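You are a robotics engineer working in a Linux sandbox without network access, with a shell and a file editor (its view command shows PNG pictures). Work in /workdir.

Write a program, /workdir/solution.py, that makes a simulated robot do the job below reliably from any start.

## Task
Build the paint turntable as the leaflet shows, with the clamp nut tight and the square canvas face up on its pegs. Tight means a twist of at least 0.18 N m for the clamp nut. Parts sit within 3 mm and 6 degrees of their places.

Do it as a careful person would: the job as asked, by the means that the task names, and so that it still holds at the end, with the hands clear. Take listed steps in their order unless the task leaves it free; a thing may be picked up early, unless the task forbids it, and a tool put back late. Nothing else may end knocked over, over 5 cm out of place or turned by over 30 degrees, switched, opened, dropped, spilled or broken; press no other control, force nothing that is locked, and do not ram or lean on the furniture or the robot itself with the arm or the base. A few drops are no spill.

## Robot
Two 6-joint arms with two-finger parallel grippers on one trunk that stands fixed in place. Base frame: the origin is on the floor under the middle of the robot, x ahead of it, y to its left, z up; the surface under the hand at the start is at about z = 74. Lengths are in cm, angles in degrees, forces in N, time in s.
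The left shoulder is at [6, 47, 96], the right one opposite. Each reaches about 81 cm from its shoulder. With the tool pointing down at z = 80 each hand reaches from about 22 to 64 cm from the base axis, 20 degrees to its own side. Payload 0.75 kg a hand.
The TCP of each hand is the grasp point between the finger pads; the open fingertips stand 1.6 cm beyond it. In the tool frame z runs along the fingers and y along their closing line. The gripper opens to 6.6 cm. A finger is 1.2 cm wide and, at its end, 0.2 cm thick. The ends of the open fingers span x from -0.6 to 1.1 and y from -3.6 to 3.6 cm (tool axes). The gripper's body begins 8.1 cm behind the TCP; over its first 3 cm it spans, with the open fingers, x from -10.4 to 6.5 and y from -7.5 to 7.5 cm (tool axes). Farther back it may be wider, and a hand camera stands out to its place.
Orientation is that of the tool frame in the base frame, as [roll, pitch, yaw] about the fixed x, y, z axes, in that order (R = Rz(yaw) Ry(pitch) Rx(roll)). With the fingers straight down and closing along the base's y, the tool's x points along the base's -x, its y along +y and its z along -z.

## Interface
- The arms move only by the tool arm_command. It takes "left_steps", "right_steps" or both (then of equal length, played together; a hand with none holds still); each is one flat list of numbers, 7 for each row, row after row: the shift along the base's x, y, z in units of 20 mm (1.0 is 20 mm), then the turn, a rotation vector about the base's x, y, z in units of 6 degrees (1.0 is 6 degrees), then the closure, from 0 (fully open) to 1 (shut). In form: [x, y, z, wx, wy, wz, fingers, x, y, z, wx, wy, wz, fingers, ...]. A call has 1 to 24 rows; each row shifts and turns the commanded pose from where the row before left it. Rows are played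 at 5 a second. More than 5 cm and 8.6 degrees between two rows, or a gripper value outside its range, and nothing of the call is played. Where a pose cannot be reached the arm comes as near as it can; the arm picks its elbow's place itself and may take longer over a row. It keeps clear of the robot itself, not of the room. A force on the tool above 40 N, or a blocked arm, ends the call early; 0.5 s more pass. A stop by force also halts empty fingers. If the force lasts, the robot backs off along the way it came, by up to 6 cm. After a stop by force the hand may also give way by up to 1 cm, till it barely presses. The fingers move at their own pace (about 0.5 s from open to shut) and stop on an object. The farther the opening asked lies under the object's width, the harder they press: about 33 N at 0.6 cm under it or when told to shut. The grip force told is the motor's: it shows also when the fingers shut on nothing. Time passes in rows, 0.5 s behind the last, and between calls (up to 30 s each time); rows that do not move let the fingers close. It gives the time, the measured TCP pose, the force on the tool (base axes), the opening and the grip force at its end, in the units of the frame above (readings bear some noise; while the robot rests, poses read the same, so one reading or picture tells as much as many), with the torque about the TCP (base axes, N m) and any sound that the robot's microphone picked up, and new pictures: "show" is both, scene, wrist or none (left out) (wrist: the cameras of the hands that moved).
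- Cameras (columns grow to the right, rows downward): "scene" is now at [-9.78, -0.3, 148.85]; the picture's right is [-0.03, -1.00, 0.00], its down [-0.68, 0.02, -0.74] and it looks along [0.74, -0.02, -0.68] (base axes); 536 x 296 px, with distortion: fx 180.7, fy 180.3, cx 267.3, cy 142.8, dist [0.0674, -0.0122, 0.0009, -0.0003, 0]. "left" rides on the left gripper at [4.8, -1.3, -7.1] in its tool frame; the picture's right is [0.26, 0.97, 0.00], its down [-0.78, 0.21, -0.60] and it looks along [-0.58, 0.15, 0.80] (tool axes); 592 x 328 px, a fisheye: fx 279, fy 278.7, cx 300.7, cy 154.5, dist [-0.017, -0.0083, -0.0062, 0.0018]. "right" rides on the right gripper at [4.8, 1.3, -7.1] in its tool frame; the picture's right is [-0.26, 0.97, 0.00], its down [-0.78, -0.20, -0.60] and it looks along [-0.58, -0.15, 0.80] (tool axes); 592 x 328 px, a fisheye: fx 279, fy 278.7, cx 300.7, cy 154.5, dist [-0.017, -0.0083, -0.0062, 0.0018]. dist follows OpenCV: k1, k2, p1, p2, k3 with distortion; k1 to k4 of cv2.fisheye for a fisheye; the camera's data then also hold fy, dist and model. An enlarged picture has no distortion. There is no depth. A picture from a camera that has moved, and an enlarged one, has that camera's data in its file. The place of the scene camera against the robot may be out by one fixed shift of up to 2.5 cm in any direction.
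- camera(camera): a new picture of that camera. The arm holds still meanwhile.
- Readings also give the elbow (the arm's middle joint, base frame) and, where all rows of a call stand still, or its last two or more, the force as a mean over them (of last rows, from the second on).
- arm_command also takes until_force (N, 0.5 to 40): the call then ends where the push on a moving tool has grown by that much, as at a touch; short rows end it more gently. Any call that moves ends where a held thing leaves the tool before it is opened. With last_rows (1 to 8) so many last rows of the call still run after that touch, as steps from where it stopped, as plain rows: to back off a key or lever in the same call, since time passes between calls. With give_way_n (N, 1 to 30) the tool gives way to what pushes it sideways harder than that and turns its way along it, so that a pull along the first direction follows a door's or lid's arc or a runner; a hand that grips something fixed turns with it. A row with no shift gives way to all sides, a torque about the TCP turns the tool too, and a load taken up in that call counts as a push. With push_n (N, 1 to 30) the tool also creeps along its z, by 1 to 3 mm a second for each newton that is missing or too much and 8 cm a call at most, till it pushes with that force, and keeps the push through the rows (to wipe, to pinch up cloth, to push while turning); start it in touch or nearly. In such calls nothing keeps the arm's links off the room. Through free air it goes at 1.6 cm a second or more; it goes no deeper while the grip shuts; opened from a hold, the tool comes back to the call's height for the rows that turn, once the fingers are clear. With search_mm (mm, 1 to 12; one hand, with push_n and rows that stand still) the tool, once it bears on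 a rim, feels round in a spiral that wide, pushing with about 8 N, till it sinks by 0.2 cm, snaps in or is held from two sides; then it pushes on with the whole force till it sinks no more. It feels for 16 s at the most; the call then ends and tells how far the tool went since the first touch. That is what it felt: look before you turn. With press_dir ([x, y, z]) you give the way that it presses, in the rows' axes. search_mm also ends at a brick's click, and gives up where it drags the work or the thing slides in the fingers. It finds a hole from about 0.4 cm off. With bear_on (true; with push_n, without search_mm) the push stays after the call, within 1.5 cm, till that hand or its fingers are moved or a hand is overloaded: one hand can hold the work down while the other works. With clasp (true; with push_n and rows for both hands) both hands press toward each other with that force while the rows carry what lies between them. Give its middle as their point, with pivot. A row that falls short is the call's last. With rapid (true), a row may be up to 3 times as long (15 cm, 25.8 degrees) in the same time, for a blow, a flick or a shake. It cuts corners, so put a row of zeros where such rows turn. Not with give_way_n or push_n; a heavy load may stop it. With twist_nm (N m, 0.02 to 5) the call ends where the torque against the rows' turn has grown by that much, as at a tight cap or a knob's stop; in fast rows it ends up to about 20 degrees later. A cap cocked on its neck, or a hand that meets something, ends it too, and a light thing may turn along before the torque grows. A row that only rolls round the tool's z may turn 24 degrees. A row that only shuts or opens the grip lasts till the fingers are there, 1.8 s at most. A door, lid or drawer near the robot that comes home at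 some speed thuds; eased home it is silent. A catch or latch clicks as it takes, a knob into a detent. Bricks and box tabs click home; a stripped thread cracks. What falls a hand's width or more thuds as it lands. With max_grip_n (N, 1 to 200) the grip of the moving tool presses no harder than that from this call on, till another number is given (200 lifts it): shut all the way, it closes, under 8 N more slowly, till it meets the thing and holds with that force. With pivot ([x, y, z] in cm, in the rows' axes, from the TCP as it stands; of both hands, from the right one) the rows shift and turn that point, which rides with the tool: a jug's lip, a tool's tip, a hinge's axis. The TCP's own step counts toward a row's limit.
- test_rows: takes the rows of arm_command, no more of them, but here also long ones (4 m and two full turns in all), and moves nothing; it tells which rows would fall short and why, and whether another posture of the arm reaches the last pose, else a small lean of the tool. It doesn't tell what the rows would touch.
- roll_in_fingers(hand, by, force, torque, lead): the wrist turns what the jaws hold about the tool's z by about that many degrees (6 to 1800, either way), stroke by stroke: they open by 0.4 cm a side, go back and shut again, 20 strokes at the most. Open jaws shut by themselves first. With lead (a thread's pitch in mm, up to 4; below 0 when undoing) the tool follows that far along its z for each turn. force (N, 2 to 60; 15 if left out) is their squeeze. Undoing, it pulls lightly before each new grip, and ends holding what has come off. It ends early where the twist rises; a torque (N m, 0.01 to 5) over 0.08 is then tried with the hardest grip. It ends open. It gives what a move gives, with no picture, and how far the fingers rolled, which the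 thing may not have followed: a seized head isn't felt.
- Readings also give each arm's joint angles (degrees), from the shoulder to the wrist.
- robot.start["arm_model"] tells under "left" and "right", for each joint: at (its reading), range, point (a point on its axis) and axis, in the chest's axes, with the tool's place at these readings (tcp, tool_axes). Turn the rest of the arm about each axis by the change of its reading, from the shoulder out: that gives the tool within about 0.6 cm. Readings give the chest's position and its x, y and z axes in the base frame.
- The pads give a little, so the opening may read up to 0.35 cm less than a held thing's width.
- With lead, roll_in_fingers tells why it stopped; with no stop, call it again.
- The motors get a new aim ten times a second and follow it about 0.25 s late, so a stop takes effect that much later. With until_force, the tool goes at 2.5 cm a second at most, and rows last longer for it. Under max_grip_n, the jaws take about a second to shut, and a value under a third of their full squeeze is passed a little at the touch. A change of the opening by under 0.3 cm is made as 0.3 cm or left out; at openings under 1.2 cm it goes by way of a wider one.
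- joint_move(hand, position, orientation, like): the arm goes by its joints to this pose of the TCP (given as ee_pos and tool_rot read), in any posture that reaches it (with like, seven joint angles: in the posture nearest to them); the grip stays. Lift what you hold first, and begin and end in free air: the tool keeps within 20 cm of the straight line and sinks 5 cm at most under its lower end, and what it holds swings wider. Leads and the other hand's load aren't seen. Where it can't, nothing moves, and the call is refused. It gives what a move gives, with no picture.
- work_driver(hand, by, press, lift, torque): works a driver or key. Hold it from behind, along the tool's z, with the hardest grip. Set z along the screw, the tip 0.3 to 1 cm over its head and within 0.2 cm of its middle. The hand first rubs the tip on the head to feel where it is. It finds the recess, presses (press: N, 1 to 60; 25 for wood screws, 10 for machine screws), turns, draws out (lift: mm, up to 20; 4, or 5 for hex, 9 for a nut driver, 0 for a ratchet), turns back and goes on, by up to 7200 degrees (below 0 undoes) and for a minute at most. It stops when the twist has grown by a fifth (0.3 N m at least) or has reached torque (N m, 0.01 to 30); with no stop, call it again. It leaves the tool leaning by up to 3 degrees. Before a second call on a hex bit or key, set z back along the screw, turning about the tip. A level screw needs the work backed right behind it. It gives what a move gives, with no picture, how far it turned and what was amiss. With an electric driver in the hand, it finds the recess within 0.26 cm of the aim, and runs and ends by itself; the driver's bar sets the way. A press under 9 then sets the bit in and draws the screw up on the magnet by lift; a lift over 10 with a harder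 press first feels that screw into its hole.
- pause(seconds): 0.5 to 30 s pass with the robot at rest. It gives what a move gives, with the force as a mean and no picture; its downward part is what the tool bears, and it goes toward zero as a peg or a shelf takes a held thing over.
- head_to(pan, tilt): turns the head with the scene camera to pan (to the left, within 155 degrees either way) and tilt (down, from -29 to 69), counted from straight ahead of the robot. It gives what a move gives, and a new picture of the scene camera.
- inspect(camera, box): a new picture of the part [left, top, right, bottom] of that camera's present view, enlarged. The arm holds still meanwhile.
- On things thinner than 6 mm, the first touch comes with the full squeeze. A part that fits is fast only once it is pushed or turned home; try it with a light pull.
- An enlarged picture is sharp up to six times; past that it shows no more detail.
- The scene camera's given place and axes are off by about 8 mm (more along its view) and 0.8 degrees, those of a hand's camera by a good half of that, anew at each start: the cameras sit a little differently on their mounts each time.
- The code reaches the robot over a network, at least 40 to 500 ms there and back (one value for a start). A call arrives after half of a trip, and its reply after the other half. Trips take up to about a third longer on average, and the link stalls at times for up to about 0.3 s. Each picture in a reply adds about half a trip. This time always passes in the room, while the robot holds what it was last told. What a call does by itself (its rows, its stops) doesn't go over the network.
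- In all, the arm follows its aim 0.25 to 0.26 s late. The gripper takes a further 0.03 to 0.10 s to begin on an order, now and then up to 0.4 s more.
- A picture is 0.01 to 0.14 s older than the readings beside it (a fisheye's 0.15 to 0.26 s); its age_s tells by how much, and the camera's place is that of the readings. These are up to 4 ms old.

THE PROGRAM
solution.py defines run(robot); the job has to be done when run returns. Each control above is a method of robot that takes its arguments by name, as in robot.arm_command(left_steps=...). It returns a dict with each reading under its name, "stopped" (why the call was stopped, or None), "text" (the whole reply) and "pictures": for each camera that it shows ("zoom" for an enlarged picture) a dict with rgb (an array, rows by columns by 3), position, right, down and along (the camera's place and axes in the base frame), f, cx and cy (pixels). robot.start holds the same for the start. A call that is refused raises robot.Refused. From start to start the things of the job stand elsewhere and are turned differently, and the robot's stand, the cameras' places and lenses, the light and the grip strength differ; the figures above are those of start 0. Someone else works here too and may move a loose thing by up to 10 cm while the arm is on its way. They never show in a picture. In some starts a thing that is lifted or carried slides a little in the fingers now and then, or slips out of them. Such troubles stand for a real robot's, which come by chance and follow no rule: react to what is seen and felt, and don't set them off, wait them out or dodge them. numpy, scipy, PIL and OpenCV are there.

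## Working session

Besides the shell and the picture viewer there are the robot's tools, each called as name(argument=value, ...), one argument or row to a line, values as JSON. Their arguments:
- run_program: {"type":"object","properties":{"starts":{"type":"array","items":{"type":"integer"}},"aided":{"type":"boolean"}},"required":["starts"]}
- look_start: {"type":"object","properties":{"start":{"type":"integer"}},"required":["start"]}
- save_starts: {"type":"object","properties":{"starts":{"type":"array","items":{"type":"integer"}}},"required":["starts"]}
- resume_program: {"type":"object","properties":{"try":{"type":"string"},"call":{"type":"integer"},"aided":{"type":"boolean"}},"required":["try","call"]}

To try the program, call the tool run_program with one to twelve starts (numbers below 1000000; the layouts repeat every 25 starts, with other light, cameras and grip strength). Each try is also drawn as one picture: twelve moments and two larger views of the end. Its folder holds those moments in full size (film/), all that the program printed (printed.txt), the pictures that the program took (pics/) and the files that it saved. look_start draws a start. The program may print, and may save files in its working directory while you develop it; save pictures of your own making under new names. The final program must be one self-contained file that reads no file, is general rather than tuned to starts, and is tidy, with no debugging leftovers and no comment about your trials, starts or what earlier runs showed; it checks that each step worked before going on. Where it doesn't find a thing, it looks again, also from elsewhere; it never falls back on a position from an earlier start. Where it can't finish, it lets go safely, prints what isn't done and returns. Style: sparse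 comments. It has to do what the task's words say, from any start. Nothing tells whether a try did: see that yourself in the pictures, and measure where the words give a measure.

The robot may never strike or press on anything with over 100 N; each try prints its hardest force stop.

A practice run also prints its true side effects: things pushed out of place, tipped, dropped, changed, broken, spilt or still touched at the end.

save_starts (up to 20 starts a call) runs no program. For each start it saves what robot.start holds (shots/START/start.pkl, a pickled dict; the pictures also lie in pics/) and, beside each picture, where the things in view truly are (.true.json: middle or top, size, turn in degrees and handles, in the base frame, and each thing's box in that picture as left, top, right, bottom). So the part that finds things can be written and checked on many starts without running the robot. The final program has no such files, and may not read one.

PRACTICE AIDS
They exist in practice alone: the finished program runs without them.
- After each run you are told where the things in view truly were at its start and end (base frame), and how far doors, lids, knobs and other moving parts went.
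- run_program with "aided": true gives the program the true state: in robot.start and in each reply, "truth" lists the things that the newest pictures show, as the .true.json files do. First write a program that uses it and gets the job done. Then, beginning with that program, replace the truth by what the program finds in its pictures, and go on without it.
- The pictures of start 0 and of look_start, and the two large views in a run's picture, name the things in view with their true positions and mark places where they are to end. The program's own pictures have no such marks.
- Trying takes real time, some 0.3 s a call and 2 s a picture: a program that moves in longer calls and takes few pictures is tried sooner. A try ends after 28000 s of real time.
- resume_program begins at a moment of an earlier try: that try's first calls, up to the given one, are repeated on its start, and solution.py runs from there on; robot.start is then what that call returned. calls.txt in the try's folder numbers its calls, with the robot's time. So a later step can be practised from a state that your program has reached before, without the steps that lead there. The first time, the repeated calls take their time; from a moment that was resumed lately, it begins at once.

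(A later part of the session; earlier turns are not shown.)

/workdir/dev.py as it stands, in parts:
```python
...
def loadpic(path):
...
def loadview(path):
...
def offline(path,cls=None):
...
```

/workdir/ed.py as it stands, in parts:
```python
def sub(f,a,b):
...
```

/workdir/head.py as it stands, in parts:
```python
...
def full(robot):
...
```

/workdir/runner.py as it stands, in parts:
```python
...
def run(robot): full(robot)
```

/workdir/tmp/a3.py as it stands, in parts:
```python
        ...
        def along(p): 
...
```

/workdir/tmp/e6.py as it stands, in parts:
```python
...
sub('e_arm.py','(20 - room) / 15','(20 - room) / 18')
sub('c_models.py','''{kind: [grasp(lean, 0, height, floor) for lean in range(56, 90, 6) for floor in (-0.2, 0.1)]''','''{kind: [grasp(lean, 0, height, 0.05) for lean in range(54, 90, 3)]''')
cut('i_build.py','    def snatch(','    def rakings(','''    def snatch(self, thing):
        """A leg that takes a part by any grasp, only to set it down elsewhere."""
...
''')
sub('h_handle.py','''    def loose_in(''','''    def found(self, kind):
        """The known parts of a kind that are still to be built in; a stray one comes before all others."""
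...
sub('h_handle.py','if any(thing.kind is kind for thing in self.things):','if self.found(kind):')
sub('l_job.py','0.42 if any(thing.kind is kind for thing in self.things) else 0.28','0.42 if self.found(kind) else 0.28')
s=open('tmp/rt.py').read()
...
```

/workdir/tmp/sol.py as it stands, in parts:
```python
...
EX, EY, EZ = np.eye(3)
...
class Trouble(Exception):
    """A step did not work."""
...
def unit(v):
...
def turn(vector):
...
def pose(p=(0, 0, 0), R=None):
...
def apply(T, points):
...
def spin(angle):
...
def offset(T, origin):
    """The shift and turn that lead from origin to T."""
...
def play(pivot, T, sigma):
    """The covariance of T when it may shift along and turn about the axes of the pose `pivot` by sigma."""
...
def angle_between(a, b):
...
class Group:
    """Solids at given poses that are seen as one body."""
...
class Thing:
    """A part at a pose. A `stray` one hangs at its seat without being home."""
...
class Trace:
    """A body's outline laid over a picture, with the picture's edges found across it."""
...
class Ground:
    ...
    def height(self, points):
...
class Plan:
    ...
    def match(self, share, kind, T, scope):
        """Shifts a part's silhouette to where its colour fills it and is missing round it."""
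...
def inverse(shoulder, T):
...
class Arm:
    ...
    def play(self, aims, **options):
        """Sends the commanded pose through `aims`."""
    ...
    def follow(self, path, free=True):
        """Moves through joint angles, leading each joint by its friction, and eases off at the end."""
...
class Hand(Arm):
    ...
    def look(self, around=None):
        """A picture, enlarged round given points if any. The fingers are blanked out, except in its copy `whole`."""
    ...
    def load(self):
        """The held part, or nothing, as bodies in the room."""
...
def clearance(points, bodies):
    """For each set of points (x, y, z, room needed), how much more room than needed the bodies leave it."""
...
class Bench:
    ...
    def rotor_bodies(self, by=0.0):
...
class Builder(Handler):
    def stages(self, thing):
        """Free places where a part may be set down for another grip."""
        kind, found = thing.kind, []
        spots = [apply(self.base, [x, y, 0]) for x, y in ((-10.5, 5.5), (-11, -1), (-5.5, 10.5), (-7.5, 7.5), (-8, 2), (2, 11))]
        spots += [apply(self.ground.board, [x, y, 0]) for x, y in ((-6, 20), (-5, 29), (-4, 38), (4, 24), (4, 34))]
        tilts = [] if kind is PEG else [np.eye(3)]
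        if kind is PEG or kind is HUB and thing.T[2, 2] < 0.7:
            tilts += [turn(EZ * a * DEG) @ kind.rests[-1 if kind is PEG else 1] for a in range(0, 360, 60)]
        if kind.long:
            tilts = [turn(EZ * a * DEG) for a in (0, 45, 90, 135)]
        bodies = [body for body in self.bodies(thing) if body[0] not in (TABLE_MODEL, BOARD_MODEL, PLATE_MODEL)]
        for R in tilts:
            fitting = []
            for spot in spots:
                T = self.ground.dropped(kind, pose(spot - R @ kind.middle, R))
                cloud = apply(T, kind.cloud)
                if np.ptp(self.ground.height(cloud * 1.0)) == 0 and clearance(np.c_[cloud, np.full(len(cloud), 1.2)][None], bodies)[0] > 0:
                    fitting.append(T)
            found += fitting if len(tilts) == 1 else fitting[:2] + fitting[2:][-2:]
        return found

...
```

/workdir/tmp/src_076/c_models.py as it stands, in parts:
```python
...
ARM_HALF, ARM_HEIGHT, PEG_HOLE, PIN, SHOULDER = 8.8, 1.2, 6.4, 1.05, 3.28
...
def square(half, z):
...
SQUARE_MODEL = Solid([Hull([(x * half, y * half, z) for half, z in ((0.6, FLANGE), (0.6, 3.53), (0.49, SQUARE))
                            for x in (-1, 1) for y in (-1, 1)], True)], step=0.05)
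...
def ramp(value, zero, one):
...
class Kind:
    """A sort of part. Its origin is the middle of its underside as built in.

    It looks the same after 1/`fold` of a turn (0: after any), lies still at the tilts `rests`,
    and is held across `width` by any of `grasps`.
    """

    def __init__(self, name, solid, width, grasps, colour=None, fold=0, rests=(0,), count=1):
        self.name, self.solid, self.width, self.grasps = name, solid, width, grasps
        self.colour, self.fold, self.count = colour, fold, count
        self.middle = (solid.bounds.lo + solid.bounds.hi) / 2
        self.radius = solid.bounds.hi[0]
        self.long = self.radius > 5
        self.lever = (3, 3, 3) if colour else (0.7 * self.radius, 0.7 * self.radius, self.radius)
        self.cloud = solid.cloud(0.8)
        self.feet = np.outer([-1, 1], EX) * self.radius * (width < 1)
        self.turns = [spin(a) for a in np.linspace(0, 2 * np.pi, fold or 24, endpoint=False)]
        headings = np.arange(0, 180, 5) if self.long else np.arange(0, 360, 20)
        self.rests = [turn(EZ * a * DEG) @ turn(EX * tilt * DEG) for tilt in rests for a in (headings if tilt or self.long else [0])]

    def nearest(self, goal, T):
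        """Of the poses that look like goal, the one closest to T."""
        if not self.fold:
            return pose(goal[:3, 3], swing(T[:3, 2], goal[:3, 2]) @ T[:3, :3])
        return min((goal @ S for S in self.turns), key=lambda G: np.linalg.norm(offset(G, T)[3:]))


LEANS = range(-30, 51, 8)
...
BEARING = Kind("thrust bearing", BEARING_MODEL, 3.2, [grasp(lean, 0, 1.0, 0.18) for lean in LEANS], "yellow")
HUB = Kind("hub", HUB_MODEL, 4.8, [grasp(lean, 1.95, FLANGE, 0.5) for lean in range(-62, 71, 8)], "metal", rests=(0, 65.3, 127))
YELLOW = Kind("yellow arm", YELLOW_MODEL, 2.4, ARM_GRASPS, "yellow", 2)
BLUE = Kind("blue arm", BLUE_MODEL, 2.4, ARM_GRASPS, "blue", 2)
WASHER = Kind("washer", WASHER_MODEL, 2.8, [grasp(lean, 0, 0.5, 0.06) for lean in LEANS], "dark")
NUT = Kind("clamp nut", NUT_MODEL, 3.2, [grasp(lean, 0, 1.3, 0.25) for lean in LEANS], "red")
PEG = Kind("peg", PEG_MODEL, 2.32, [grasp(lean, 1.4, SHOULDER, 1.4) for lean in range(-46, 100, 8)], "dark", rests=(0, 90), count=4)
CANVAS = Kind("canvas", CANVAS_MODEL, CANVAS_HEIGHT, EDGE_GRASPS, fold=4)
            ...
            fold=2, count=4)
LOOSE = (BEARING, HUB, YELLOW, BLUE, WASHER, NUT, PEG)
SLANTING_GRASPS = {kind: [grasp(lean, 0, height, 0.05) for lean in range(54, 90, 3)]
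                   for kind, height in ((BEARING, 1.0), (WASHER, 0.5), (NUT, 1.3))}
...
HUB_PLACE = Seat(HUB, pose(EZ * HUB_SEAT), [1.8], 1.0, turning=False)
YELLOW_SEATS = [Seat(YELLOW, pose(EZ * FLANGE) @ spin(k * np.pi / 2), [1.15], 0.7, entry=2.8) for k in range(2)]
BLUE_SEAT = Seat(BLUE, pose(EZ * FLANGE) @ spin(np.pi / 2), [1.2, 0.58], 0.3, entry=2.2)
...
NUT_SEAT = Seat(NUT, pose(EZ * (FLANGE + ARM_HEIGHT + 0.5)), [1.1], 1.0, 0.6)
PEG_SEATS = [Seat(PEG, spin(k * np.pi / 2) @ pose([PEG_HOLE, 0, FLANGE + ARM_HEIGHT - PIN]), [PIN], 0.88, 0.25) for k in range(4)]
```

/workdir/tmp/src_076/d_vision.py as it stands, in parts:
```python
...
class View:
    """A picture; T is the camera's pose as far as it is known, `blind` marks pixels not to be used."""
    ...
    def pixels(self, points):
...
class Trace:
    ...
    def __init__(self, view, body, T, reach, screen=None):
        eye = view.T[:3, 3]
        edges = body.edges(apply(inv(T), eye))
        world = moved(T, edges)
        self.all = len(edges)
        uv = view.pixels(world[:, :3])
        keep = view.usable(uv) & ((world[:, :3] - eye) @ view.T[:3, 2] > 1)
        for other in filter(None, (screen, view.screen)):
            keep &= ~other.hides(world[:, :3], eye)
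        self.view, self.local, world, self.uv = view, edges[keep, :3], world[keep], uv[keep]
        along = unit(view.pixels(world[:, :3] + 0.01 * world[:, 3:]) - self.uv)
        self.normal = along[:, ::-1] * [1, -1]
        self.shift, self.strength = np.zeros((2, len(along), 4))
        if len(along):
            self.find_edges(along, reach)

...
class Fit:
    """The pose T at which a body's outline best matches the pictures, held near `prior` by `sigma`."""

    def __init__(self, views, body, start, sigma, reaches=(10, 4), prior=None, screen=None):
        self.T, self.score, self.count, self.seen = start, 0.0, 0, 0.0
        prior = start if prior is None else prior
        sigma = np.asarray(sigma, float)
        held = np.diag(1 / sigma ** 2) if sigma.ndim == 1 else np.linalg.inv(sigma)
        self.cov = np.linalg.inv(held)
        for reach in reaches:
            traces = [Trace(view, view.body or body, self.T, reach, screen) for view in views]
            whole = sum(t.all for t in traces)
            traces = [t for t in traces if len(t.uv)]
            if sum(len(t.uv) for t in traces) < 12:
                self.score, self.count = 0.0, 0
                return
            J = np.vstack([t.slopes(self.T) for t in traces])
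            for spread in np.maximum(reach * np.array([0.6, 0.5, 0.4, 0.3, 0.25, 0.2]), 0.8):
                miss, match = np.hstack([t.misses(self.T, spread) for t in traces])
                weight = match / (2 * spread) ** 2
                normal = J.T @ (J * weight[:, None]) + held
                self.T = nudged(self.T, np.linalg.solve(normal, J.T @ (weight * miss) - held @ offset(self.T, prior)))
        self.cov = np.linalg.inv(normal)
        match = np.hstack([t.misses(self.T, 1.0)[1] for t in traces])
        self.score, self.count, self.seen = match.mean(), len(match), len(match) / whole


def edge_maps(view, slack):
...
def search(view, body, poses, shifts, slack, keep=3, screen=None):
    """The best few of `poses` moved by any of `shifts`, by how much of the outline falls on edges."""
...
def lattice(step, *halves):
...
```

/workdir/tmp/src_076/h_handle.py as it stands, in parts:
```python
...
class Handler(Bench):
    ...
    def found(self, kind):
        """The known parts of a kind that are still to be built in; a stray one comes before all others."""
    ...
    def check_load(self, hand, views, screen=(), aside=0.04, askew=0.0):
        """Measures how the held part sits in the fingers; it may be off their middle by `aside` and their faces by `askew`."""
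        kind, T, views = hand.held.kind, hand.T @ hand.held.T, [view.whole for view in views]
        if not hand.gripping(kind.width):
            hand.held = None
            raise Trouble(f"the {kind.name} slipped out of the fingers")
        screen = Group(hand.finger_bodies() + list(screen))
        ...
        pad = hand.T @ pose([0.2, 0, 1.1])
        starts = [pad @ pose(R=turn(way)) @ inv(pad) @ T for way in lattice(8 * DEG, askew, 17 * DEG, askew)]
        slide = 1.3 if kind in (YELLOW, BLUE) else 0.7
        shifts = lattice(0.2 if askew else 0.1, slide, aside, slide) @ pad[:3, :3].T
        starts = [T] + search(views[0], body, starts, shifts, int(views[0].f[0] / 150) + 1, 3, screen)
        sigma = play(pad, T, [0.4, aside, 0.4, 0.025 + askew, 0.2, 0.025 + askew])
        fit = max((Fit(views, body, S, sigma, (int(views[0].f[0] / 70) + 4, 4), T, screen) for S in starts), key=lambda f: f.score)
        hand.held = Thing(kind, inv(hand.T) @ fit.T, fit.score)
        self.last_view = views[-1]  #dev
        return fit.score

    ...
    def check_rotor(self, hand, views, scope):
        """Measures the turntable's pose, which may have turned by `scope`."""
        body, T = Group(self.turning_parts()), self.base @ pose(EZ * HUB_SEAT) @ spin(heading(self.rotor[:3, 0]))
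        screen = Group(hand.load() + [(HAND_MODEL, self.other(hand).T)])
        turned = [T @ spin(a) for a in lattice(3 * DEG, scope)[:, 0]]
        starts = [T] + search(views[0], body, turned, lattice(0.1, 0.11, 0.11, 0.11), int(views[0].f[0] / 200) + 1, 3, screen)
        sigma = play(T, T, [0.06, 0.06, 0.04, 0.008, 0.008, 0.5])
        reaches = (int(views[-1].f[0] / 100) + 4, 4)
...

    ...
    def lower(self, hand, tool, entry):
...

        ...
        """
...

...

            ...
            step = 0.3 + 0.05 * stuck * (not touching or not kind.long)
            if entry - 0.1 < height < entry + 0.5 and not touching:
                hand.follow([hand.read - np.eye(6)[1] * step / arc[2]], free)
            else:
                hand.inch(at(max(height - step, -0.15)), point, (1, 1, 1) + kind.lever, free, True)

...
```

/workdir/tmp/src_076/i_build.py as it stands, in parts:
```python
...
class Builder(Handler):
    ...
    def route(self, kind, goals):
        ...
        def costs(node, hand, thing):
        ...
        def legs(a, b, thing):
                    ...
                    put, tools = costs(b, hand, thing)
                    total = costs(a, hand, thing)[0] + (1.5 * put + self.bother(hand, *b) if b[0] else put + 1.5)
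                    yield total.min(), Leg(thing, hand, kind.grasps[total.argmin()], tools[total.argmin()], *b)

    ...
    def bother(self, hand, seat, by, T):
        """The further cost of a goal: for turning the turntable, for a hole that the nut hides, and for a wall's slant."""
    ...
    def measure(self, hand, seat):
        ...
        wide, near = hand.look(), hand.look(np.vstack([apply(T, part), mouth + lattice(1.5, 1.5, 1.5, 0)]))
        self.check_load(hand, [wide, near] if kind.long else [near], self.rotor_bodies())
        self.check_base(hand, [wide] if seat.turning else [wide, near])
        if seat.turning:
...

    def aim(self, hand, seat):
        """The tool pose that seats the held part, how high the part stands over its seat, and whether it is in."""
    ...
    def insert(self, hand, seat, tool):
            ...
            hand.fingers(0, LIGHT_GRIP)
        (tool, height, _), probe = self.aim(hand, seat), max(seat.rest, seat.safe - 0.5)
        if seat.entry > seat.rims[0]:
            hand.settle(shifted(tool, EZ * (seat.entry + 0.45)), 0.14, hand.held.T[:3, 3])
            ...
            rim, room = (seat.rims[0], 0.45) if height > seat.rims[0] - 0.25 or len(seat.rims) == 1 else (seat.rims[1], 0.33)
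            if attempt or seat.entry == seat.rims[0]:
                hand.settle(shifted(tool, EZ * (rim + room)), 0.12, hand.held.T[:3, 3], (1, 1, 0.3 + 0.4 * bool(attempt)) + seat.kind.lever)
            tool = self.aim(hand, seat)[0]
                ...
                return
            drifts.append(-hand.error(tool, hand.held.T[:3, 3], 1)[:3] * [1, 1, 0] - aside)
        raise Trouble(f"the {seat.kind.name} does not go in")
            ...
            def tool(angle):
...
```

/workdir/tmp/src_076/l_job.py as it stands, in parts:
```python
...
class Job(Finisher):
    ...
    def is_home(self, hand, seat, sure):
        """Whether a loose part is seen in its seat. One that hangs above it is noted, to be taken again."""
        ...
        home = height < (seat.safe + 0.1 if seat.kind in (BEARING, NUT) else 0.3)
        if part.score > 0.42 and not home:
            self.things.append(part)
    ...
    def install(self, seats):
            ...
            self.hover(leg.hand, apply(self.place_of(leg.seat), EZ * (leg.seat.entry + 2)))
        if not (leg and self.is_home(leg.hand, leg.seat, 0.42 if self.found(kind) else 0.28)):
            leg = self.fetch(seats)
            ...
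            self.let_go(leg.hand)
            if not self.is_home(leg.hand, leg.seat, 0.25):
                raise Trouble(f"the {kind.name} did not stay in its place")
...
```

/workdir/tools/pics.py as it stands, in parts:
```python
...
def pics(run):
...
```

```bash
cd /workdir && grep -n "yellow arm" runs/076_start30/log.txt | grep -E "\* |leg|sight" | cut -c1-120 | head -14; cat tools/pics.py | head -20; cat runs/076_start30/pics/$(ls runs/076_start30/pics | grep zoom.json | head -1) | head -c 600
```

```text
64:leg yellow arm left [-5.19  0.    1.81] lean 49 True 0.0 [56.26 -9.37 80.3 ]
73: * 256  yellow arm [ 0.02 -0.1   4.52  0.53  0.59  0.01] 0.72 gap 2.31 [56.32 -9.56 85.42] [([55.9, -9.0, 85.3], -67.
76: * 267  yellow arm [-0.01  0.2   1.49 -0.31  0.54  1.13] 0.69 gap 2.31 [56.29 -9.36 82.41] [([55.9, -8.9, 82.3], -67.
79: * 279  yellow arm [-0.01  0.11  1.28 -0.01 -1.33 -0.36] 0.65 gap 2.31 [56.3  -9.63 82.12] [([55.9, -9.0, 82.0], -68.
82: * 284  yellow arm [ 0.03 -0.06  1.55 -0.76 -0.83 -0.47] 0.70 gap 2.31 [56.34 -9.72 82.43] [([55.9, -9.2, 82.3], -67.
85: * 294  yellow arm [ 0.06 -0.1   1.34 -1.34 -0.16  0.97] 0.67 gap 2.31 [56.34 -9.81 82.19] [([55.9, -9.2, 82.1], -67.
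88: * 298  yellow arm [ 0.01 -0.03  1.5   0.6  -0.63 -1.3 ] 0.68 gap 2.31 [56.28 -9.67 82.35] [([55.8, -9.1, 82.2], -68.
91: * 305  yellow arm [ 0.09 -0.08  1.22 -0.15  0.65 -2.65] 0.70 gap 2.31 [56.41 -9.76 82.06] [([56.0, -9.2, 82.0], -67.
94: * 314  yellow arm [ 0.25 -0.57  0.22 13.6   7.94 -2.42] 0.76 gap 2.31 [ 56.61 -10.32  81.07] [([55.9, -9.1, 82.4], -
97: * 316  yellow arm [ 0.31 -0.55  0.24 13.53  7.98 -2.12] 0.77 gap 2.31 [ 56.66 -10.3   81.1 ] [([55.9, -9.1, 82.4], -
100:   sight_part 321 yellow arm h -0.46 score 0.22[] 2.2s
109:   sight_part 339 yellow arm h 0.00 score 0.85[([54.8, -4.9, 80.8], -91.0, 0)] 1.8s
"""python tools/pics.py RUN FROM TO [filter] [cols] [scale]: montage of the pictures taken in these calls -> tmp/m.png"""
import sys,glob,os,cv2
sys.path.insert(0,'/workdir')
from tools.mont import mont
def pics(run):
    calls=[int(l.split()[0]) for l in open(run+'/calls.txt') if l.split()[-1] in ('camera','inspect','head_to')]
    fs=sorted([f for f in glob.glob(run+'/pics/*.png') if int(os.path.basename(f).split('_')[0])>0],key=lambda f:int(os.path.basename(f).split('_')[0]))
    assert len(calls)==len(fs),(len(calls),len(fs))
    return dict(zip(calls,fs))
if __name__=='__main__':
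    run,a,b=sys.argv[1],int(sys.argv[2]),int(sys.argv[3]); flt=(sys.argv[4] if len(sys.argv)>4 else 'left,right').split(',')
    ims=[]
    for n,f in pics(run).items():
        if a<=n<=b and any(k in os.path.basename(f) for k in flt):
            im=cv2.imread(f); cv2.putText(im,str(n),(60,30),0,1,(0,255,255),2); ims.append(im)
    print(len(ims)); mont(ims,'tmp/m.png',int(sys.argv[5]) if len(sys.argv)>5 else 3,float(sys.argv[6]) if len(sys.argv)>6 else 0.7)
{"position": [-10.18, 0.01, 148.22], "right": [0.0015, -1.0, 0.0], "down": [-0.7185, -0.0011, -0.6955], "along": [0.6955, 0.001, -0.7185], "f": 455.6, "cx": 209.0, "cy": 129.0, "age_s": 0.043}
```

```bash
cd /workdir && python - <<'E'
from ed import *
sub('d_vision.py',"""        along = unit(view.pixels(world[:, :3] + 0.01 * world[:, 3:]) - self.uv)
        self.normal = along[:, ::-1] * [1, -1]
""","""        along = view.pixels(world[:, :3] + 0.01 * world[:, 3:]) - self.uv
        self.span, along = np.linalg.norm(along, axis=1), unit(along)
        self.normal = along[:, ::-1] * [1, -1]
""")
sub('d_vision.py',"""    \"\"\"The pose T at which a body's outline best matches the pictures, held near `prior` by `sigma`.\"\"\"
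""","""    \"\"\"The pose T at which a body's outline best matches the pictures, held near `prior` by `sigma`.

    `score` is the share of the outline that matches, `evidence` also grows with its length in the pictures.
    \"\"\"
""")
sub('d_vision.py',"self.T, self.score, self.count, self.seen = start, 0.0, 0, 0.0","self.T, self.score, self.count, self.seen, self.evidence = start, 0.0, 0, 0.0, -np.inf")
sub('d_vision.py',"""        self.score, self.count, self.seen = match.mean(), len(match), len(match) / whole
""","""        self.score, self.count, self.seen = match.mean(), len(match), len(match) / whole
        self.evidence = (match - 0.3) @ np.hstack([t.span for t in traces])
""")
sub('h_handle.py',"""        starts = [pad @ pose(R=turn(way)) @ inv(pad) @ T for way in lattice(8 * DEG, askew, 17 * DEG, askew)]
        slide = 1.3 if kind in (YELLOW, BLUE) else 0.7
""","""        slide, pivot = (1.3, 57 * DEG) if kind in (YELLOW, BLUE) else (0.7, 17 * DEG)
        starts = [pad @ pose(R=turn(way)) @ inv(pad) @ T for way in lattice(8 * DEG, askew, 17 * DEG if askew else pivot, askew)]
""")
sub('h_handle.py',"""        starts = [T] + search(views[0], body, starts, shifts, int(views[0].f[0] / 150) + 1, 3, screen)
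        sigma = play(pad, T, [0.4, aside, 0.4, 0.025 + askew, 0.2, 0.025 + askew])
        fit = max((Fit(views, body, S, sigma, (int(views[0].f[0] / 70) + 4, 4), T, screen) for S in starts), key=lambda f: f.score)
""","""        starts = [T] + search(views[0], body, starts, shifts, int(views[0].f[0] / 150) + 1, 3 + 3 * (slide > 1), screen)
        sigma = play(pad, T, [0.4, aside, 0.4, 0.025 + askew, 0.2, 0.025 + askew])
        fit = max((Fit(views, body, S, sigma, (int(views[0].f[0] / 70) + 4, 4), T, screen) for S in starts),
                  key=lambda f: f.evidence if slide > 1 else f.score)
""")
E
cat > tmp/replay.py <<'E'
from dev import *
import re
from tools.pics import pics
class Play:
    Refused=Exception
    def __init__(s,run): s.p=pics(run); s.n=0; s.truth=[]
    def camera(s,camera): s.n+=1; return {'pictures':{camera:loadpic(s.p[s.n])}}
    def inspect(s,camera,box): s.n+=1; return {'pictures':{'zoom':loadpic(s.p[s.n])}}
def at(b,play,n,gap):
    """hand set as at the wide picture of call n"""
    f=play.p[n]; h=b.left if 'left' in f.split('/')[-1] else b.right
    h.told=View(loadpic(f)).T@inv(h.lens.T); h.read=inverse(h.shoulder,h.told); h.gap=gap; h.robot=b.robot=play; play.n=n-1
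    return h
def notes(run,name):
    for l in open(run+'/log.txt'):
        m=re.match(r' \* (\d+)\s+(.*?) \[(.*?)\] (\S+) gap (\S+) \[(.*?)\](.*)',l)
        if m and m.group(2)==name: yield int(m.group(1)),np.array(m.group(3).split(),float),float(m.group(4)),float(m.group(5)),np.array(m.group(6).split(),float),eval(m.group(7))
E
cat > tmp/a2.py <<'E'
exec(open('tmp/replay.py').read())
def go(run,kind,state,verbose):
    b=offline(f'{run}/state_{state}.pkl'); play=Play(run); held=None; last=None
    for n,miss,score,gap,mid,truth in notes(run,kind.name):
        h=at(b,play,n-1,gap); v,Ts=loadview(f'{run}/view_{n}_.pkl')
        if held is None or n>last+30: held=first_held=Thing(kind,inv(h.T)@Ts[0])
        last=n; h.held=held; wide=h.look(); near=h.look(apply(Ts[0],lattice(1,1,1,0)))
        b.ground.base=b.anchor; b.rotor=inv(b.base)@Ts[1]
        t=time.time(); s=b.check_load(h,[wide,near],b.rotor_bodies()); held=h.held
        T=h.T@held.T; d=np.linalg.norm(apply(T,kind.middle)-mid)
        if verbose or d>0.08 or s<0.55: print(run[-2:],n,'old %.2f new %.2f moved %.2f pivot %.0f tilt %.0f'%(score,s,d,np.linalg.norm(offset(held.T,first_held.T)[3:])/DEG,angle_between(T[:3,2],EZ)/DEG),apply(T,kind.middle),truth[-1:], '%.1fs'%(time.time()-t))
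go('runs/076_start30',YELLOW,'s2',1)
go('runs/076_start53',BLUE,'s3',1)
E
python - < tmp/a2.py
```

```text
30 256 old 0.72 new 0.73 moved 0.01 pivot 0 tilt 1 [56.31 -9.56 85.43] [([55.9, -9.0, 85.3], -67.0, 1)] 0.6s
30 267 old 0.69 new 0.70 moved 0.04 pivot 1 tilt 1 [56.31 -9.4  82.42] [([55.9, -8.9, 82.3], -67.0, 0)] 0.5s
30 279 old 0.65 new 0.69 moved 0.01 pivot 0 tilt 2 [56.29 -9.63 82.11] [([55.9, -9.0, 82.0], -68.0, 2)] 0.6s
30 284 old 0.70 new 0.71 moved 0.01 pivot 0 tilt 2 [56.33 -9.71 82.43] [([55.9, -9.2, 82.3], -67.0, 1)] 0.5s
30 294 old 0.67 new 0.69 moved 0.07 pivot 1 tilt 2 [56.3  -9.75 82.19] [([55.9, -9.2, 82.1], -67.0, 1)] 0.5s
30 298 old 0.68 new 0.69 moved 0.01 pivot 1 tilt 1 [56.27 -9.66 82.36] [([55.8, -9.1, 82.2], -68.0, 0)] 0.4s
30 305 old 0.70 new 0.71 moved 0.00 pivot 1 tilt 0 [56.41 -9.76 82.06] [([56.0, -9.2, 82.0], -67.0, 1)] 0.4s
30 314 old 0.76 new 0.73 moved 1.56 pivot 1 tilt 1 [56.35 -9.68 82.47] [([55.9, -9.1, 82.4], -66.0, 2)] 0.5s
30 316 old 0.77 new 0.74 moved 1.56 pivot 1 tilt 1 [56.36 -9.68 82.5 ] [([55.9, -9.1, 82.4], -66.0, 2)] 0.5s
53 210 old 0.62 new 0.76 moved 0.12 pivot 2 tilt 3 [40.   -4.08 84.58] [([40.6, -4.0, 84.6], 115.0, 3)] 0.5s
53 216 old 0.78 new 0.78 moved 0.02 pivot 2 tilt 2 [40.34 -4.24 82.06] [([40.9, -4.1, 82.0], 115.0, 3)] 0.6s
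53 225 old 0.60 new 0.75 moved 0.18 pivot 3 tilt 3 [40.07 -4.22 81.53] [([40.6, -4.1, 81.5], 115.0, 3)] 0.6s
53 230 old 0.76 new 0.77 moved 0.02 pivot 3 tilt 3 [40.12 -4.21 81.96] [([40.7, -4.1, 81.9], 117.0, 3)] 0.5s
53 242 old 0.79 new 0.78 moved 0.02 pivot 13 tilt 10 [40.13 -4.12 81.65] [([40.7, -4.0, 81.6], 114.0, 9)] 0.6s
53 251 old 0.77 new 0.77 moved 0.01 pivot 17 tilt 3 [40.05 -3.85 81.51] [([40.6, -3.8, 81.5], 110.0, 3)] 0.5s
53 271 old 0.32 new 0.71 moved 4.97 pivot 51 tilt 34 [39.34 -2.4  82.69] [] 0.5s
53 280 old 0.26 new 0.79 moved 6.26 pivot 52 tilt 50 [39.89 -2.29 86.42] [([40.8, -4.0, 80.8], 15.0, 0)] 0.5s
53 282 old 0.38 new 0.80 moved 8.00 pivot 52 tilt 50 [39.89 -2.3  86.42] [] 0.6s
53 291 old 0.36 new 0.79 moved 6.39 pivot 52 tilt 80 [39.14  0.58 87.96] [] 0.5s
53 304 old 0.45 new 0.79 moved 5.54 pivot 52 tilt 61 [39.56 -0.99 86.08] [] 0.6s
53 309 old 0.49 new 0.75 moved 5.59 pivot 52 tilt 46 [39.38 -0.33 86.4 ] [([40.8, -4.0, 80.8], 15.0, 0)] 0.5s
53 315 old 0.49 new 0.73 moved 5.79 pivot 53 tilt 46 [39.36 -0.09 84.89] [([40.8, -4.0, 80.8], 15.0, 0)] 0.5s
```

```bash
cd /workdir && cat > tmp/a3.py <<'E'
exec(open('tmp/replay.py').read())
import glob
for run in sorted(glob.glob('runs/07[456]_*')):
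    if not os.path.exists(run+'/log.txt'): continue
    out=[];R=None
    for l in open(run+'/log.txt'):
        if 'check_rotor' in l: R=np.array(re.search(r'\[(.*?)\]',l).group(1).split(),float)
        m=re.match(r' \* (\d+)\s+peg \[(.*?)\]',l)
        if m:
            v=np.array(m.group(2).split(),float)
            if v[2]<1.25: out.append('%s:%.2f/%.2f/t%.1f'%(m.group(1),np.hypot(*v[:2]),v[2],np.hypot(*R[3:5])))
        if 'sight_part' in l and ' peg ' in l: out.append('h'+l.split(' h ')[1][:5]+'|')
    print(run[5:],' '.join(out))
for kind in LOOSE:
    s=[x[2] for run in glob.glob('runs/07[56]_*') for x in notes(run,kind.name)]
    print(kind.name,len(s),np.round(np.percentile(s,[0,2,10,50]),2))
E
python - < tmp/a3.py
```

```text
074_start28 
074_start29 523:0.04/0.45/t0.3 h-0.03| 557:0.03/0.30/t0.0 h-0.03| 603:0.04/0.43/t0.4 h-0.00| 651:0.03/0.29/t0.5 h-0.03|
074_start32 
074_start36 
074_start41 471:0.02/0.18/t0.4 h-0.01| 503:0.03/0.38/t0.3 h-0.05| 542:0.05/0.38/t0.3 h0.01 | 579:0.01/0.09/t0.3 h0.02 |
074_start44 442:0.04/0.40/t0.2 h-0.03| 480:0.02/0.43/t0.3 h-0.03| 520:0.05/0.37/t0.5 h-0.01| 568:0.06/0.38/t0.5 h-0.01|
075_start27 555:0.04/0.44/t0.7 h-0.03| 591:0.06/0.27/t0.3 h-0.04| 631:0.04/0.35/t0.6 h-0.04| 672:0.03/0.08/t0.8 h-0.02|
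075_start31 492:0.01/0.27/t0.2 h-0.01| 540:0.00/0.28/t0.0 h-0.01| 581:0.03/0.44/t0.6 h-0.01| 628:0.04/0.31/t0.6 h-0.00|
075_start33 445:0.07/0.21/t0.4 h-0.03| 479:0.06/0.22/t0.7 h0.01 | 507:0.07/0.35/t0.3 h-0.06| 558:0.03/0.03/t0.5 h0.00 |
075_start35 
075_start57 476:0.04/0.27/t1.1 h-0.02| 508:0.04/0.25/t0.2 h-0.03| 539:0.06/0.48/t0.5 h-0.06| 582:0.01/0.21/t0.4 h-0.01|
075_start61 
076_start30 663:0.07/0.47/t0.4 h-0.05| 707:0.10/0.46/t0.1 h-0.04| 748:0.04/0.12/t0.2 h-0.05| 788:0.01/0.25/t0.4 h-0.06|
076_start37 528:0.03/0.41/t0.5 h-0.02| 562:0.06/0.43/t0.2 h-0.04| 599:0.04/0.40/t0.6 h-0.03| 637:0.02/0.41/t0.3 h-0.06| 750:0.01/0.30/t0.6 h-0.00|
076_start43 757:0.06/0.39/t0.1 h-0.03| 791:0.05/0.17/t0.2 h-0.04| 837:0.02/0.36/t0.3 h-0.06| 876:0.02/0.27/t0.2 h-0.01|
076_start53 
076_start60 601:0.06/0.41/t0.7 h-0.04| 642:0.01/0.44/t1.0 h-0.06| 683:0.01/0.40/t0.3 h-0.02| 736:0.08/0.43/t0.1 h-0.08| 806:0.03/0.04/t0.0 h-0.04|
076_start86 532:0.08/0.27/t0.4 h-0.05| 570:0.06/0.26/t0.3 h-0.05| 608:0.06/0.44/t0.8 h0.05 | 649:0.03/0.28/t0.3 h-0.06|
thrust bearing 39 [0.56 0.57 0.58 0.61]
hub 30 [0.41 0.57 0.71 0.74]
yellow arm 62 [0.57 0.65 0.69 0.78]
blue arm 76 [0.26 0.34 0.61 0.78]
washer 40 [0.55 0.55 0.6  0.66]
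clamp nut 30 [0.67 0.67 0.69 0.75]
peg 114 [0.59 0.59 0.63 0.69]
```

```bash
cd /workdir && python - <<'E'
from ed import *
# hub's turn is kept while its square is hidden
sub('h_handle.py','''        turned = [T @ spin(a) for a in lattice(3 * DEG, scope)[:, 0]]
''','''        if len(self.on_rotor) == 1 and len(Trace(views[0], SQUARE_MODEL, T, 1, screen).uv) < 40:
            scope = 0.0
        turned = [T @ spin(a) for a in lattice(3 * DEG, scope)[:, 0]]
''')
sub('h_handle.py',"[0.06, 0.06, 0.04, 0.008, 0.008, 0.5])","[0.06, 0.06, 0.04, 0.008, 0.008, 0.5 if scope else 1e-4])")
sub('h_handle.py','''which may have turned by `scope`."""''','''which may have turned by `scope`; a bare hub shows its turn only by its square."""''')
# pegs: shoulder alone, shallow
sub('h_handle.py','''            if entry - 0.1 < height < entry + 0.5 and not touching:
                hand.follow([hand.read - np.eye(6)[1] * step / arc[2]], free)
''','''            if kind is PEG and height < entry + 0.5:
                hand.follow([hand.read - np.eye(6)[1] * (min(height, 0.3) + 0.05 * stuck) / arc[2]], free)
            elif entry - 0.1 < height < entry + 0.5 and not touching:
                hand.follow([hand.read - np.eye(6)[1] * step / arc[2]], free)
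''')
sub('c_models.py',"[PIN], 0.88, 0.25)","[PIN], 0.88, 0.62)")
sub('c_models.py',"[1.15], 0.7, entry=2.8)","[1.15], 0.88, entry=2.8)")
sub('i_build.py','''        (tool, height, _), probe = self.aim(hand, seat), max(seat.rest, seat.safe - 0.5)
''','''        (tool, height, _), grip = self.aim(hand, seat), hand.held.T
''')
sub('i_build.py','''            if attempt or seat.entry == seat.rims[0]:
''','''            probe = max(seat.rest, (rim if seat.kind in ARMS else seat.safe) - 0.5)
            if attempt or seat.entry == seat.rims[0]:
''')
sub('i_build.py','''            drifts.append(-hand''','''            if np.linalg.norm(offset(hand.held.T, grip)[3:]) > 24 * DEG:
                break
            drifts.append(-hand''')
sub('c_models.py',"LOOSE = (BEARING, HUB, YELLOW, BLUE, WASHER, NUT, PEG)\n","LOOSE, ARMS = (BEARING, HUB, YELLOW, BLUE, WASHER, NUT, PEG), (YELLOW, BLUE)\n")
sub('h_handle.py',"if kind in (YELLOW, BLUE) else (0.7","if kind in ARMS else (0.7")
sub('h_handle.py',"3 + 3 * (slide > 1)","6 if kind in ARMS else 3")
sub('h_handle.py',"f.evidence if slide > 1 else","f.evidence if kind in ARMS else")
sub('i_build.py','''        self.check_load(hand, [wide, near] if kind.long else [near], self.rotor_bodies())
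''','''        if self.check_load(hand, [wide, near] if kind.long else [near], self.rotor_bodies()) < 0.8 * kind.clarity:
            raise Trouble(f"the {kind.name} is not to be seen in the fingers")
''')
sub('c_models.py','''    and is held across `width` by any of `grasps`.
''','''    is held across `width` by any of `grasps`, and from close by shows at least the share `clarity` of its outline.
''')
sub('c_models.py',"rests=(0,), count=1):","rests=(0,), count=1, clarity=0.25):")
sub('c_models.py',"self.colour, self.fold, self.count = colour, fold, count","self.colour, self.fold, self.count, self.clarity = colour, fold, count, clarity")
sub('c_models.py','''"metal", rests=(0, 65.3, 127))''','''"metal",
           rests=(0, 65.3, 127), clarity=0.35)''')
sub('c_models.py','''ARM_GRASPS, "yellow", 2)''','''ARM_GRASPS, "yellow", 2, clarity=0.52)''')
sub('c_models.py','''ARM_GRASPS, "blue", 2)''','''ARM_GRASPS, "blue", 2, clarity=0.52)''')
sub('c_models.py','''for lean in LEANS], "dark")''','''for lean in LEANS], "dark", clarity=0.42)''')
sub('c_models.py','''"dark", rests=(0, 90), count=4)''','''"dark",
           rests=(0, 90), count=4, clarity=0.38)''')
sub('l_job.py',"self.is_home(leg.hand, leg.seat, 0.42 if self.found(kind) else 0.28)","self.is_home(leg.hand, leg.seat, max(kind.clarity, 0.42) if self.found(kind) else 0.85 * kind.clarity + 0.05)")
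sub('l_job.py',"self.is_home(leg.hand, leg.seat, 0.25)","self.is_home(leg.hand, leg.seat, kind.clarity)")
sub('l_job.py',"if part.score > 0.42 and not home:","if part.score > max(seat.kind.clarity, 0.42) and not home:")
# steep leans see an arm end-on
sub('i_build.py','''                    total = costs(a, hand, thing)[0] + (1.5 * put + self.bother(hand, *b) if b[0] else put + 1.5)
''','''                    steep = np.array([ramp(-tool[2, 2], 0.8, 0.65) for tool in tools]) * 3 * (kind in ARMS)
                    total = costs(a, hand, thing)[0] + (1.5 * put + steep + self.bother(hand, *b) if b[0] else put + 1.5)
''')
E
cat > tmp/a4.py <<'E'
exec(open('tmp/replay.py').read())
for run in sorted(glob.glob('runs/076_*')):
    b=offline(f'{run}/state_s2.pkl'); play=Play(run); out=[]
    for n,miss,score,gap,mid,truth in list(notes(run,YELLOW.name))[:4]:
        h=at(b,play,n-1,gap); v,Ts=loadview(f'{run}/view_{n}_.pkl'); h.held=Thing(YELLOW,inv(h.T)@Ts[0]); wide=h.look(); near=h.look(apply(Ts[0],lattice(1,1,1,0)))
        out.append(len(Trace(near,SQUARE_MODEL,Ts[1],1,Group(h.load())).uv))
    print(run,out,Trace(near,SQUARE_MODEL,Ts[1],1).all)
E
python - < tmp/a4.py
```

```text
runs/076_start30 [50, 0, 0, 0] 263
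runs/076_start37 [0, 0, 106] 286
runs/076_start43 [0, 0, 0, 0] 263
runs/076_start53 [0, 0, 181] 263
runs/076_start60 [0, 0, 200] 286
runs/076_start86 [0, 0, 172] 263
```

```bash
cd /workdir && sed -i 's/T, 1, screen).uv) < 40:/T, 1, screen).uv) < 80:/' src/h_handle.py && grep -B7 -A3 "no clear way" runs/076_start*/log.txt | cut -c1-170 | sed 's/runs.076_//; s/log.txt//' | head -60
```

```text
start37/-## checkpoint s3 call 203 clock 334.8
start37/-route 6.87538000483605 25
start37/-leg blue arm left [-4.68  0.    2.01] lean 18 False 0.0 [43.17 -1.23 76.1 ]
start37/-   spot 205 blue arm True 0.86[61.1  27.74 75.6 ] tilt 1[([61.1, 27.4, 75.5], 76.0, 0)] 0.5s
start37/-   spot 205 peg False 0.60[68.93 25.39 76.07] tilt 0[([68.5, 24.8, 76.2], -95.0, 0)] 0.1s
start37/-   spot 207 blue arm True 0.89[61.13 27.8  75.63] tilt 2[([61.1, 27.4, 75.5], 76.0, 0)] 0.4s
start37/-   pick 213 True gap 2.3 score 0.87 crooked False [ 0.13 -0.09  0.28 -0.4  -0.16 -0.19] 19.7s
start37/:Setback: no clear way for the left hand
start37/-   STOP 215 stopped in row 5 (left hand): the held thing left the tool; the commanded pose is now the measured one
start37/-Setback: the left arm was stopped: stopped in row 5 (left hand): the held thing left the tool; the commanded pose is now the measured one
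start37/-witness 0.71 2084 [-0.01  0.   -0.    0.    0.01 -0.02]
--
start37/-route 6.0501562022225785 25
start37/-leg blue arm left [-4.68  0.    2.01] lean 18 False 0.0 [43.22 -1.74 76.1 ]
start37/-   spot 230 blue arm True 0.90[61.46 29.78 75.67] tilt 1[([61.1, 28.9, 75.5], 69.0, 0)] 0.5s
start37/-   spot 230 peg True 0.81[69.04 25.87 76.12] tilt 0[([68.5, 24.8, 76.2], -95.0, 0)] 0.3s
start37/-   spot 230 peg False 0.55[53.88 38.37 76.97] tilt 1[([53.5, 37.8, 77.0], -91.0, 0)] 0.1s
start37/-   spot 232 blue arm True 0.89[61.49 29.74 75.66] tilt 2[([61.1, 28.9, 75.5], 69.0, 0)] 0.3s
start37/-   pick 238 True gap 2.32 score 0.85 crooked False [ 0.02 -0.02  0.19 -0.07  1.07 -0.49] 16.5s
start37/:Setback: no clear way for the left hand
start37/-set aside 0.42606793205623583 [[ 1.    0.    0.   55.11]
start37/- [ 0.    1.    0.   20.5 ]
start37/- [ 0.    0.    1.   74.9 ]
```

```bash
cd /workdir && grep -h -B6 -A4 "no clear way for the right" runs/07[456]_start*/log.txt | cut -c1-170 | head -40; grep -c "Setback" runs/07[456]_start*/log.txt | tr '\n' ' ' | sed 's/runs.//g; s/.log.txt//g'; grep -h "Setback" runs/07[56]_start*/log.txt | cut -c1-70 | sort | uniq -c
```

```text
witness 0.68 1432 [-0.02  0.   -0.    0.01  0.   -0.02]
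left sees 0.69 1156 [-0.1   0.   -0.23  0.24 -0.16 -0.09]
 * 645  canvas [-0.05 -0.07  0.24  0.07  0.37 -0.03] 0.85 gap 1.62 [51.03 -3.95 85.57] [([50.9, -4.1, 85.6], -180.0, 9)]
witness 0.62 1489 [0.04 0.01 0.   0.   0.   0.02]
left sees 0.50 1277 [-0.2   0.02 -0.13 -0.05  0.11 -0.33]
   sight_built 656 canvas [ 0.05 -0.04 -0.1   0.34  0.15  0.18] score 0.84[50.97 -3.92 84.36][([50.8, -4.1, 84.4], -180.0, 0)] 0.2s
Setback: no clear way for the right hand
witness 0.58 1786 [ 0.01  0.   -0.    0.    0.    0.01]
left sees 0.57 1569 [-0.17 -0.04 -0.2   0.16 -0.12 -0.19]
   sight_built 664 canvas [ 0.04 -0.05 -0.05 -0.01  0.22  0.03] score 0.89[50.97 -3.92 84.41][([50.8, -4.1, 84.4], -180.0, 0)] 0.1s
## checkpoint s8 call 664 clock 1413.9
--
   sight_built 684 peg [ 0.06 -0.1   0.06 -0.12 -1.55 -0.01] score 0.80[51.95  1.06 82.58][([51.4, 0.6, 82.4], -127.0, 0)] 0.1s
## checkpoint s7 call 684 clock 1198.7
leg canvas right [ 0.28 -7.37  0.83] lean 81 True 0.0 [56.44 -3.53 84.51]
   spot 686 canvas True 0.88[ 56.62 -41.28  82.6 ] tilt 90[([55.8, -41.6, 82.5], -90.0, 90)] 0.1s
   spot 688 canvas True 0.82[ 56.47 -41.28  82.45] tilt 90[([55.8, -41.6, 82.5], -90.0, 90)] 0.1s
   pick 693 True gap 1.63 score 0.83 crooked False [-0.29 -0.01  0.19  0.3  -0.6   0.  ] 10.5s
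Setback: no clear way for the right hand
witness 0.72 1128 [ 0.01 -0.    0.    0.    0.    0.02]
left sees 0.70 1221 [-0.18 -0.02 -0.13  0.21 -0.06 -0.05]
 * 702  canvas [-0.05  0.4   3.4  -0.09  0.8   0.52] 0.82 gap 1.63 [56.53 -3.13 88.73] [([55.9, -3.6, 88.7], 179.0, 10)]
witness 0.71 1204 [-0.01  0.   -0.    0.    0.   -0.  ]
--
witness 0.70 1318 [ 0.01 -0.    0.    0.    0.    0.01]
left sees 0.67 961 [-0.19 -0.   -0.17  0.22 -0.   -0.08]
 * 716  canvas [-0.05 -0.08  0.15  0.08  0.04  0.09] 0.86 gap 1.63 [56.53 -3.62 85.48] [([55.9, -4.1, 85.5], 179.0, 9)]
witness 0.64 1404 [ 0.   -0.    0.   -0.   -0.   -0.01]
left sees 0.51 1228 [-0.26  0.06 -0.11  0.23  0.12 -0.22]
   sight_built 727 canvas [ 0.   -0.01 -0.08 -0.04  0.14  0.28] score 0.87[56.39 -3.55 84.38][([55.7, -4.1, 84.4], 179.0, 0)] 0.1s
Setback: no clear way for the right hand
witness 0.57 1655 [ 0. -0.  0. -0.  0.  0.]
left sees 0.54 1358 [-0.18  0.02 -0.2   0.24 -0.   -0.02]
   sight_built 735 canvas [-0.03 -0.01 -0.05 -0.08  0.17  0.17] score 0.89[56.36 -3.55 84.41][([55.7, -4.1, 84.4], 179.0, 0)] 0.1s
## checkpoint s8 call 735 clock 1273.9
074_start28:9 074_start29:3 074_start32:9 074_start36:9 074_start41:3 074_start44:5 075_start27:2 075_start31:0 075_start33:0 075_start35:9 075_start57:0 075_start61:9 076_start30:1 076_start37:5 076_start43:0 076_start53:9 076_start60:1 076_start86:0       2 Setback: a peg has left its hole
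      2 Setback: no clear way for the left hand
      2 Setback: no clear way for the right hand
      9 Setback: the clamp nut does not get tight
      9 Setback: the hub is out of reach
      1 Setback: the left arm was stopped: stopped in row 4 (left hand): the h
      1 Setback: the left arm was stopped: stopped in row 5 (left hand): the h
      1 Setback: the right arm was stopped: stopped in row 4 (right hand): the
      8 Setback: the thrust bearing is out of reach
      1 Setback: the yellow arm did not stay in its place
```

```bash
cd /workdir && python - <<'E'
from ed import *
sub('i_build.py','''                cloud = apply(T, kind.cloud)
                if np.ptp(self.ground.height(cloud * 1.0)) == 0 and clearance(np.c_[cloud, np.full(len(cloud), 1.2)][None], bodies)[0] > 0:
''','''                cloud = np.vstack([apply(T, kind.cloud) + z * EZ for z in (0, 2.2, 4.4)])
                if np.ptp(self.ground.height(cloud * 1.0)) == 0 and clearance(np.c_[cloud, np.full(len(cloud), 1.2)][None], bodies)[0] > 0:
''')
E
grep -n "def height" -A10 src/d_wfind.py; cp runner.py solution.py; cat solution.py; python build.py tmp/sol.py && python tools/names.py tmp/sol.py | tail -5; rm -rf tmp/src_077; cp -r src tmp/src_077
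```

```text
9:    def height(self, points):
10-        on_board = (np.abs(apply(inv(self.board), points)[..., :2]) < BOARD_MODEL.bounds.hi[:2]).all(-1)
11-        on_plate = (np.abs(apply(inv(self.base), points)[..., :2]) < PLATE_MODEL.bounds.hi[:2]).all(-1)
12-        return np.where(on_plate, BOARD + PLATE, np.where(on_board, BOARD, TABLE))
13-
14-    def dropped(self, kind, T):
15-        points = apply(T, kind.cloud)
16-        return shifted(T, EZ * (self.height(points) - points[:, 2]).max())
17-
18-    def slopes(self, place):
19-        """The tilts that a step in the ground may give a thing lying near it."""
import sys; sys.path.insert(0,'/workdir')
from head import *
def run(robot): full(robot)
2493 lines
unused local views in review
unused globals ['POST_MODEL', 'filled', 'grasp', 'height', 'run']
unused methods []
unused attrs {'grip_force'}
longest line 144
```

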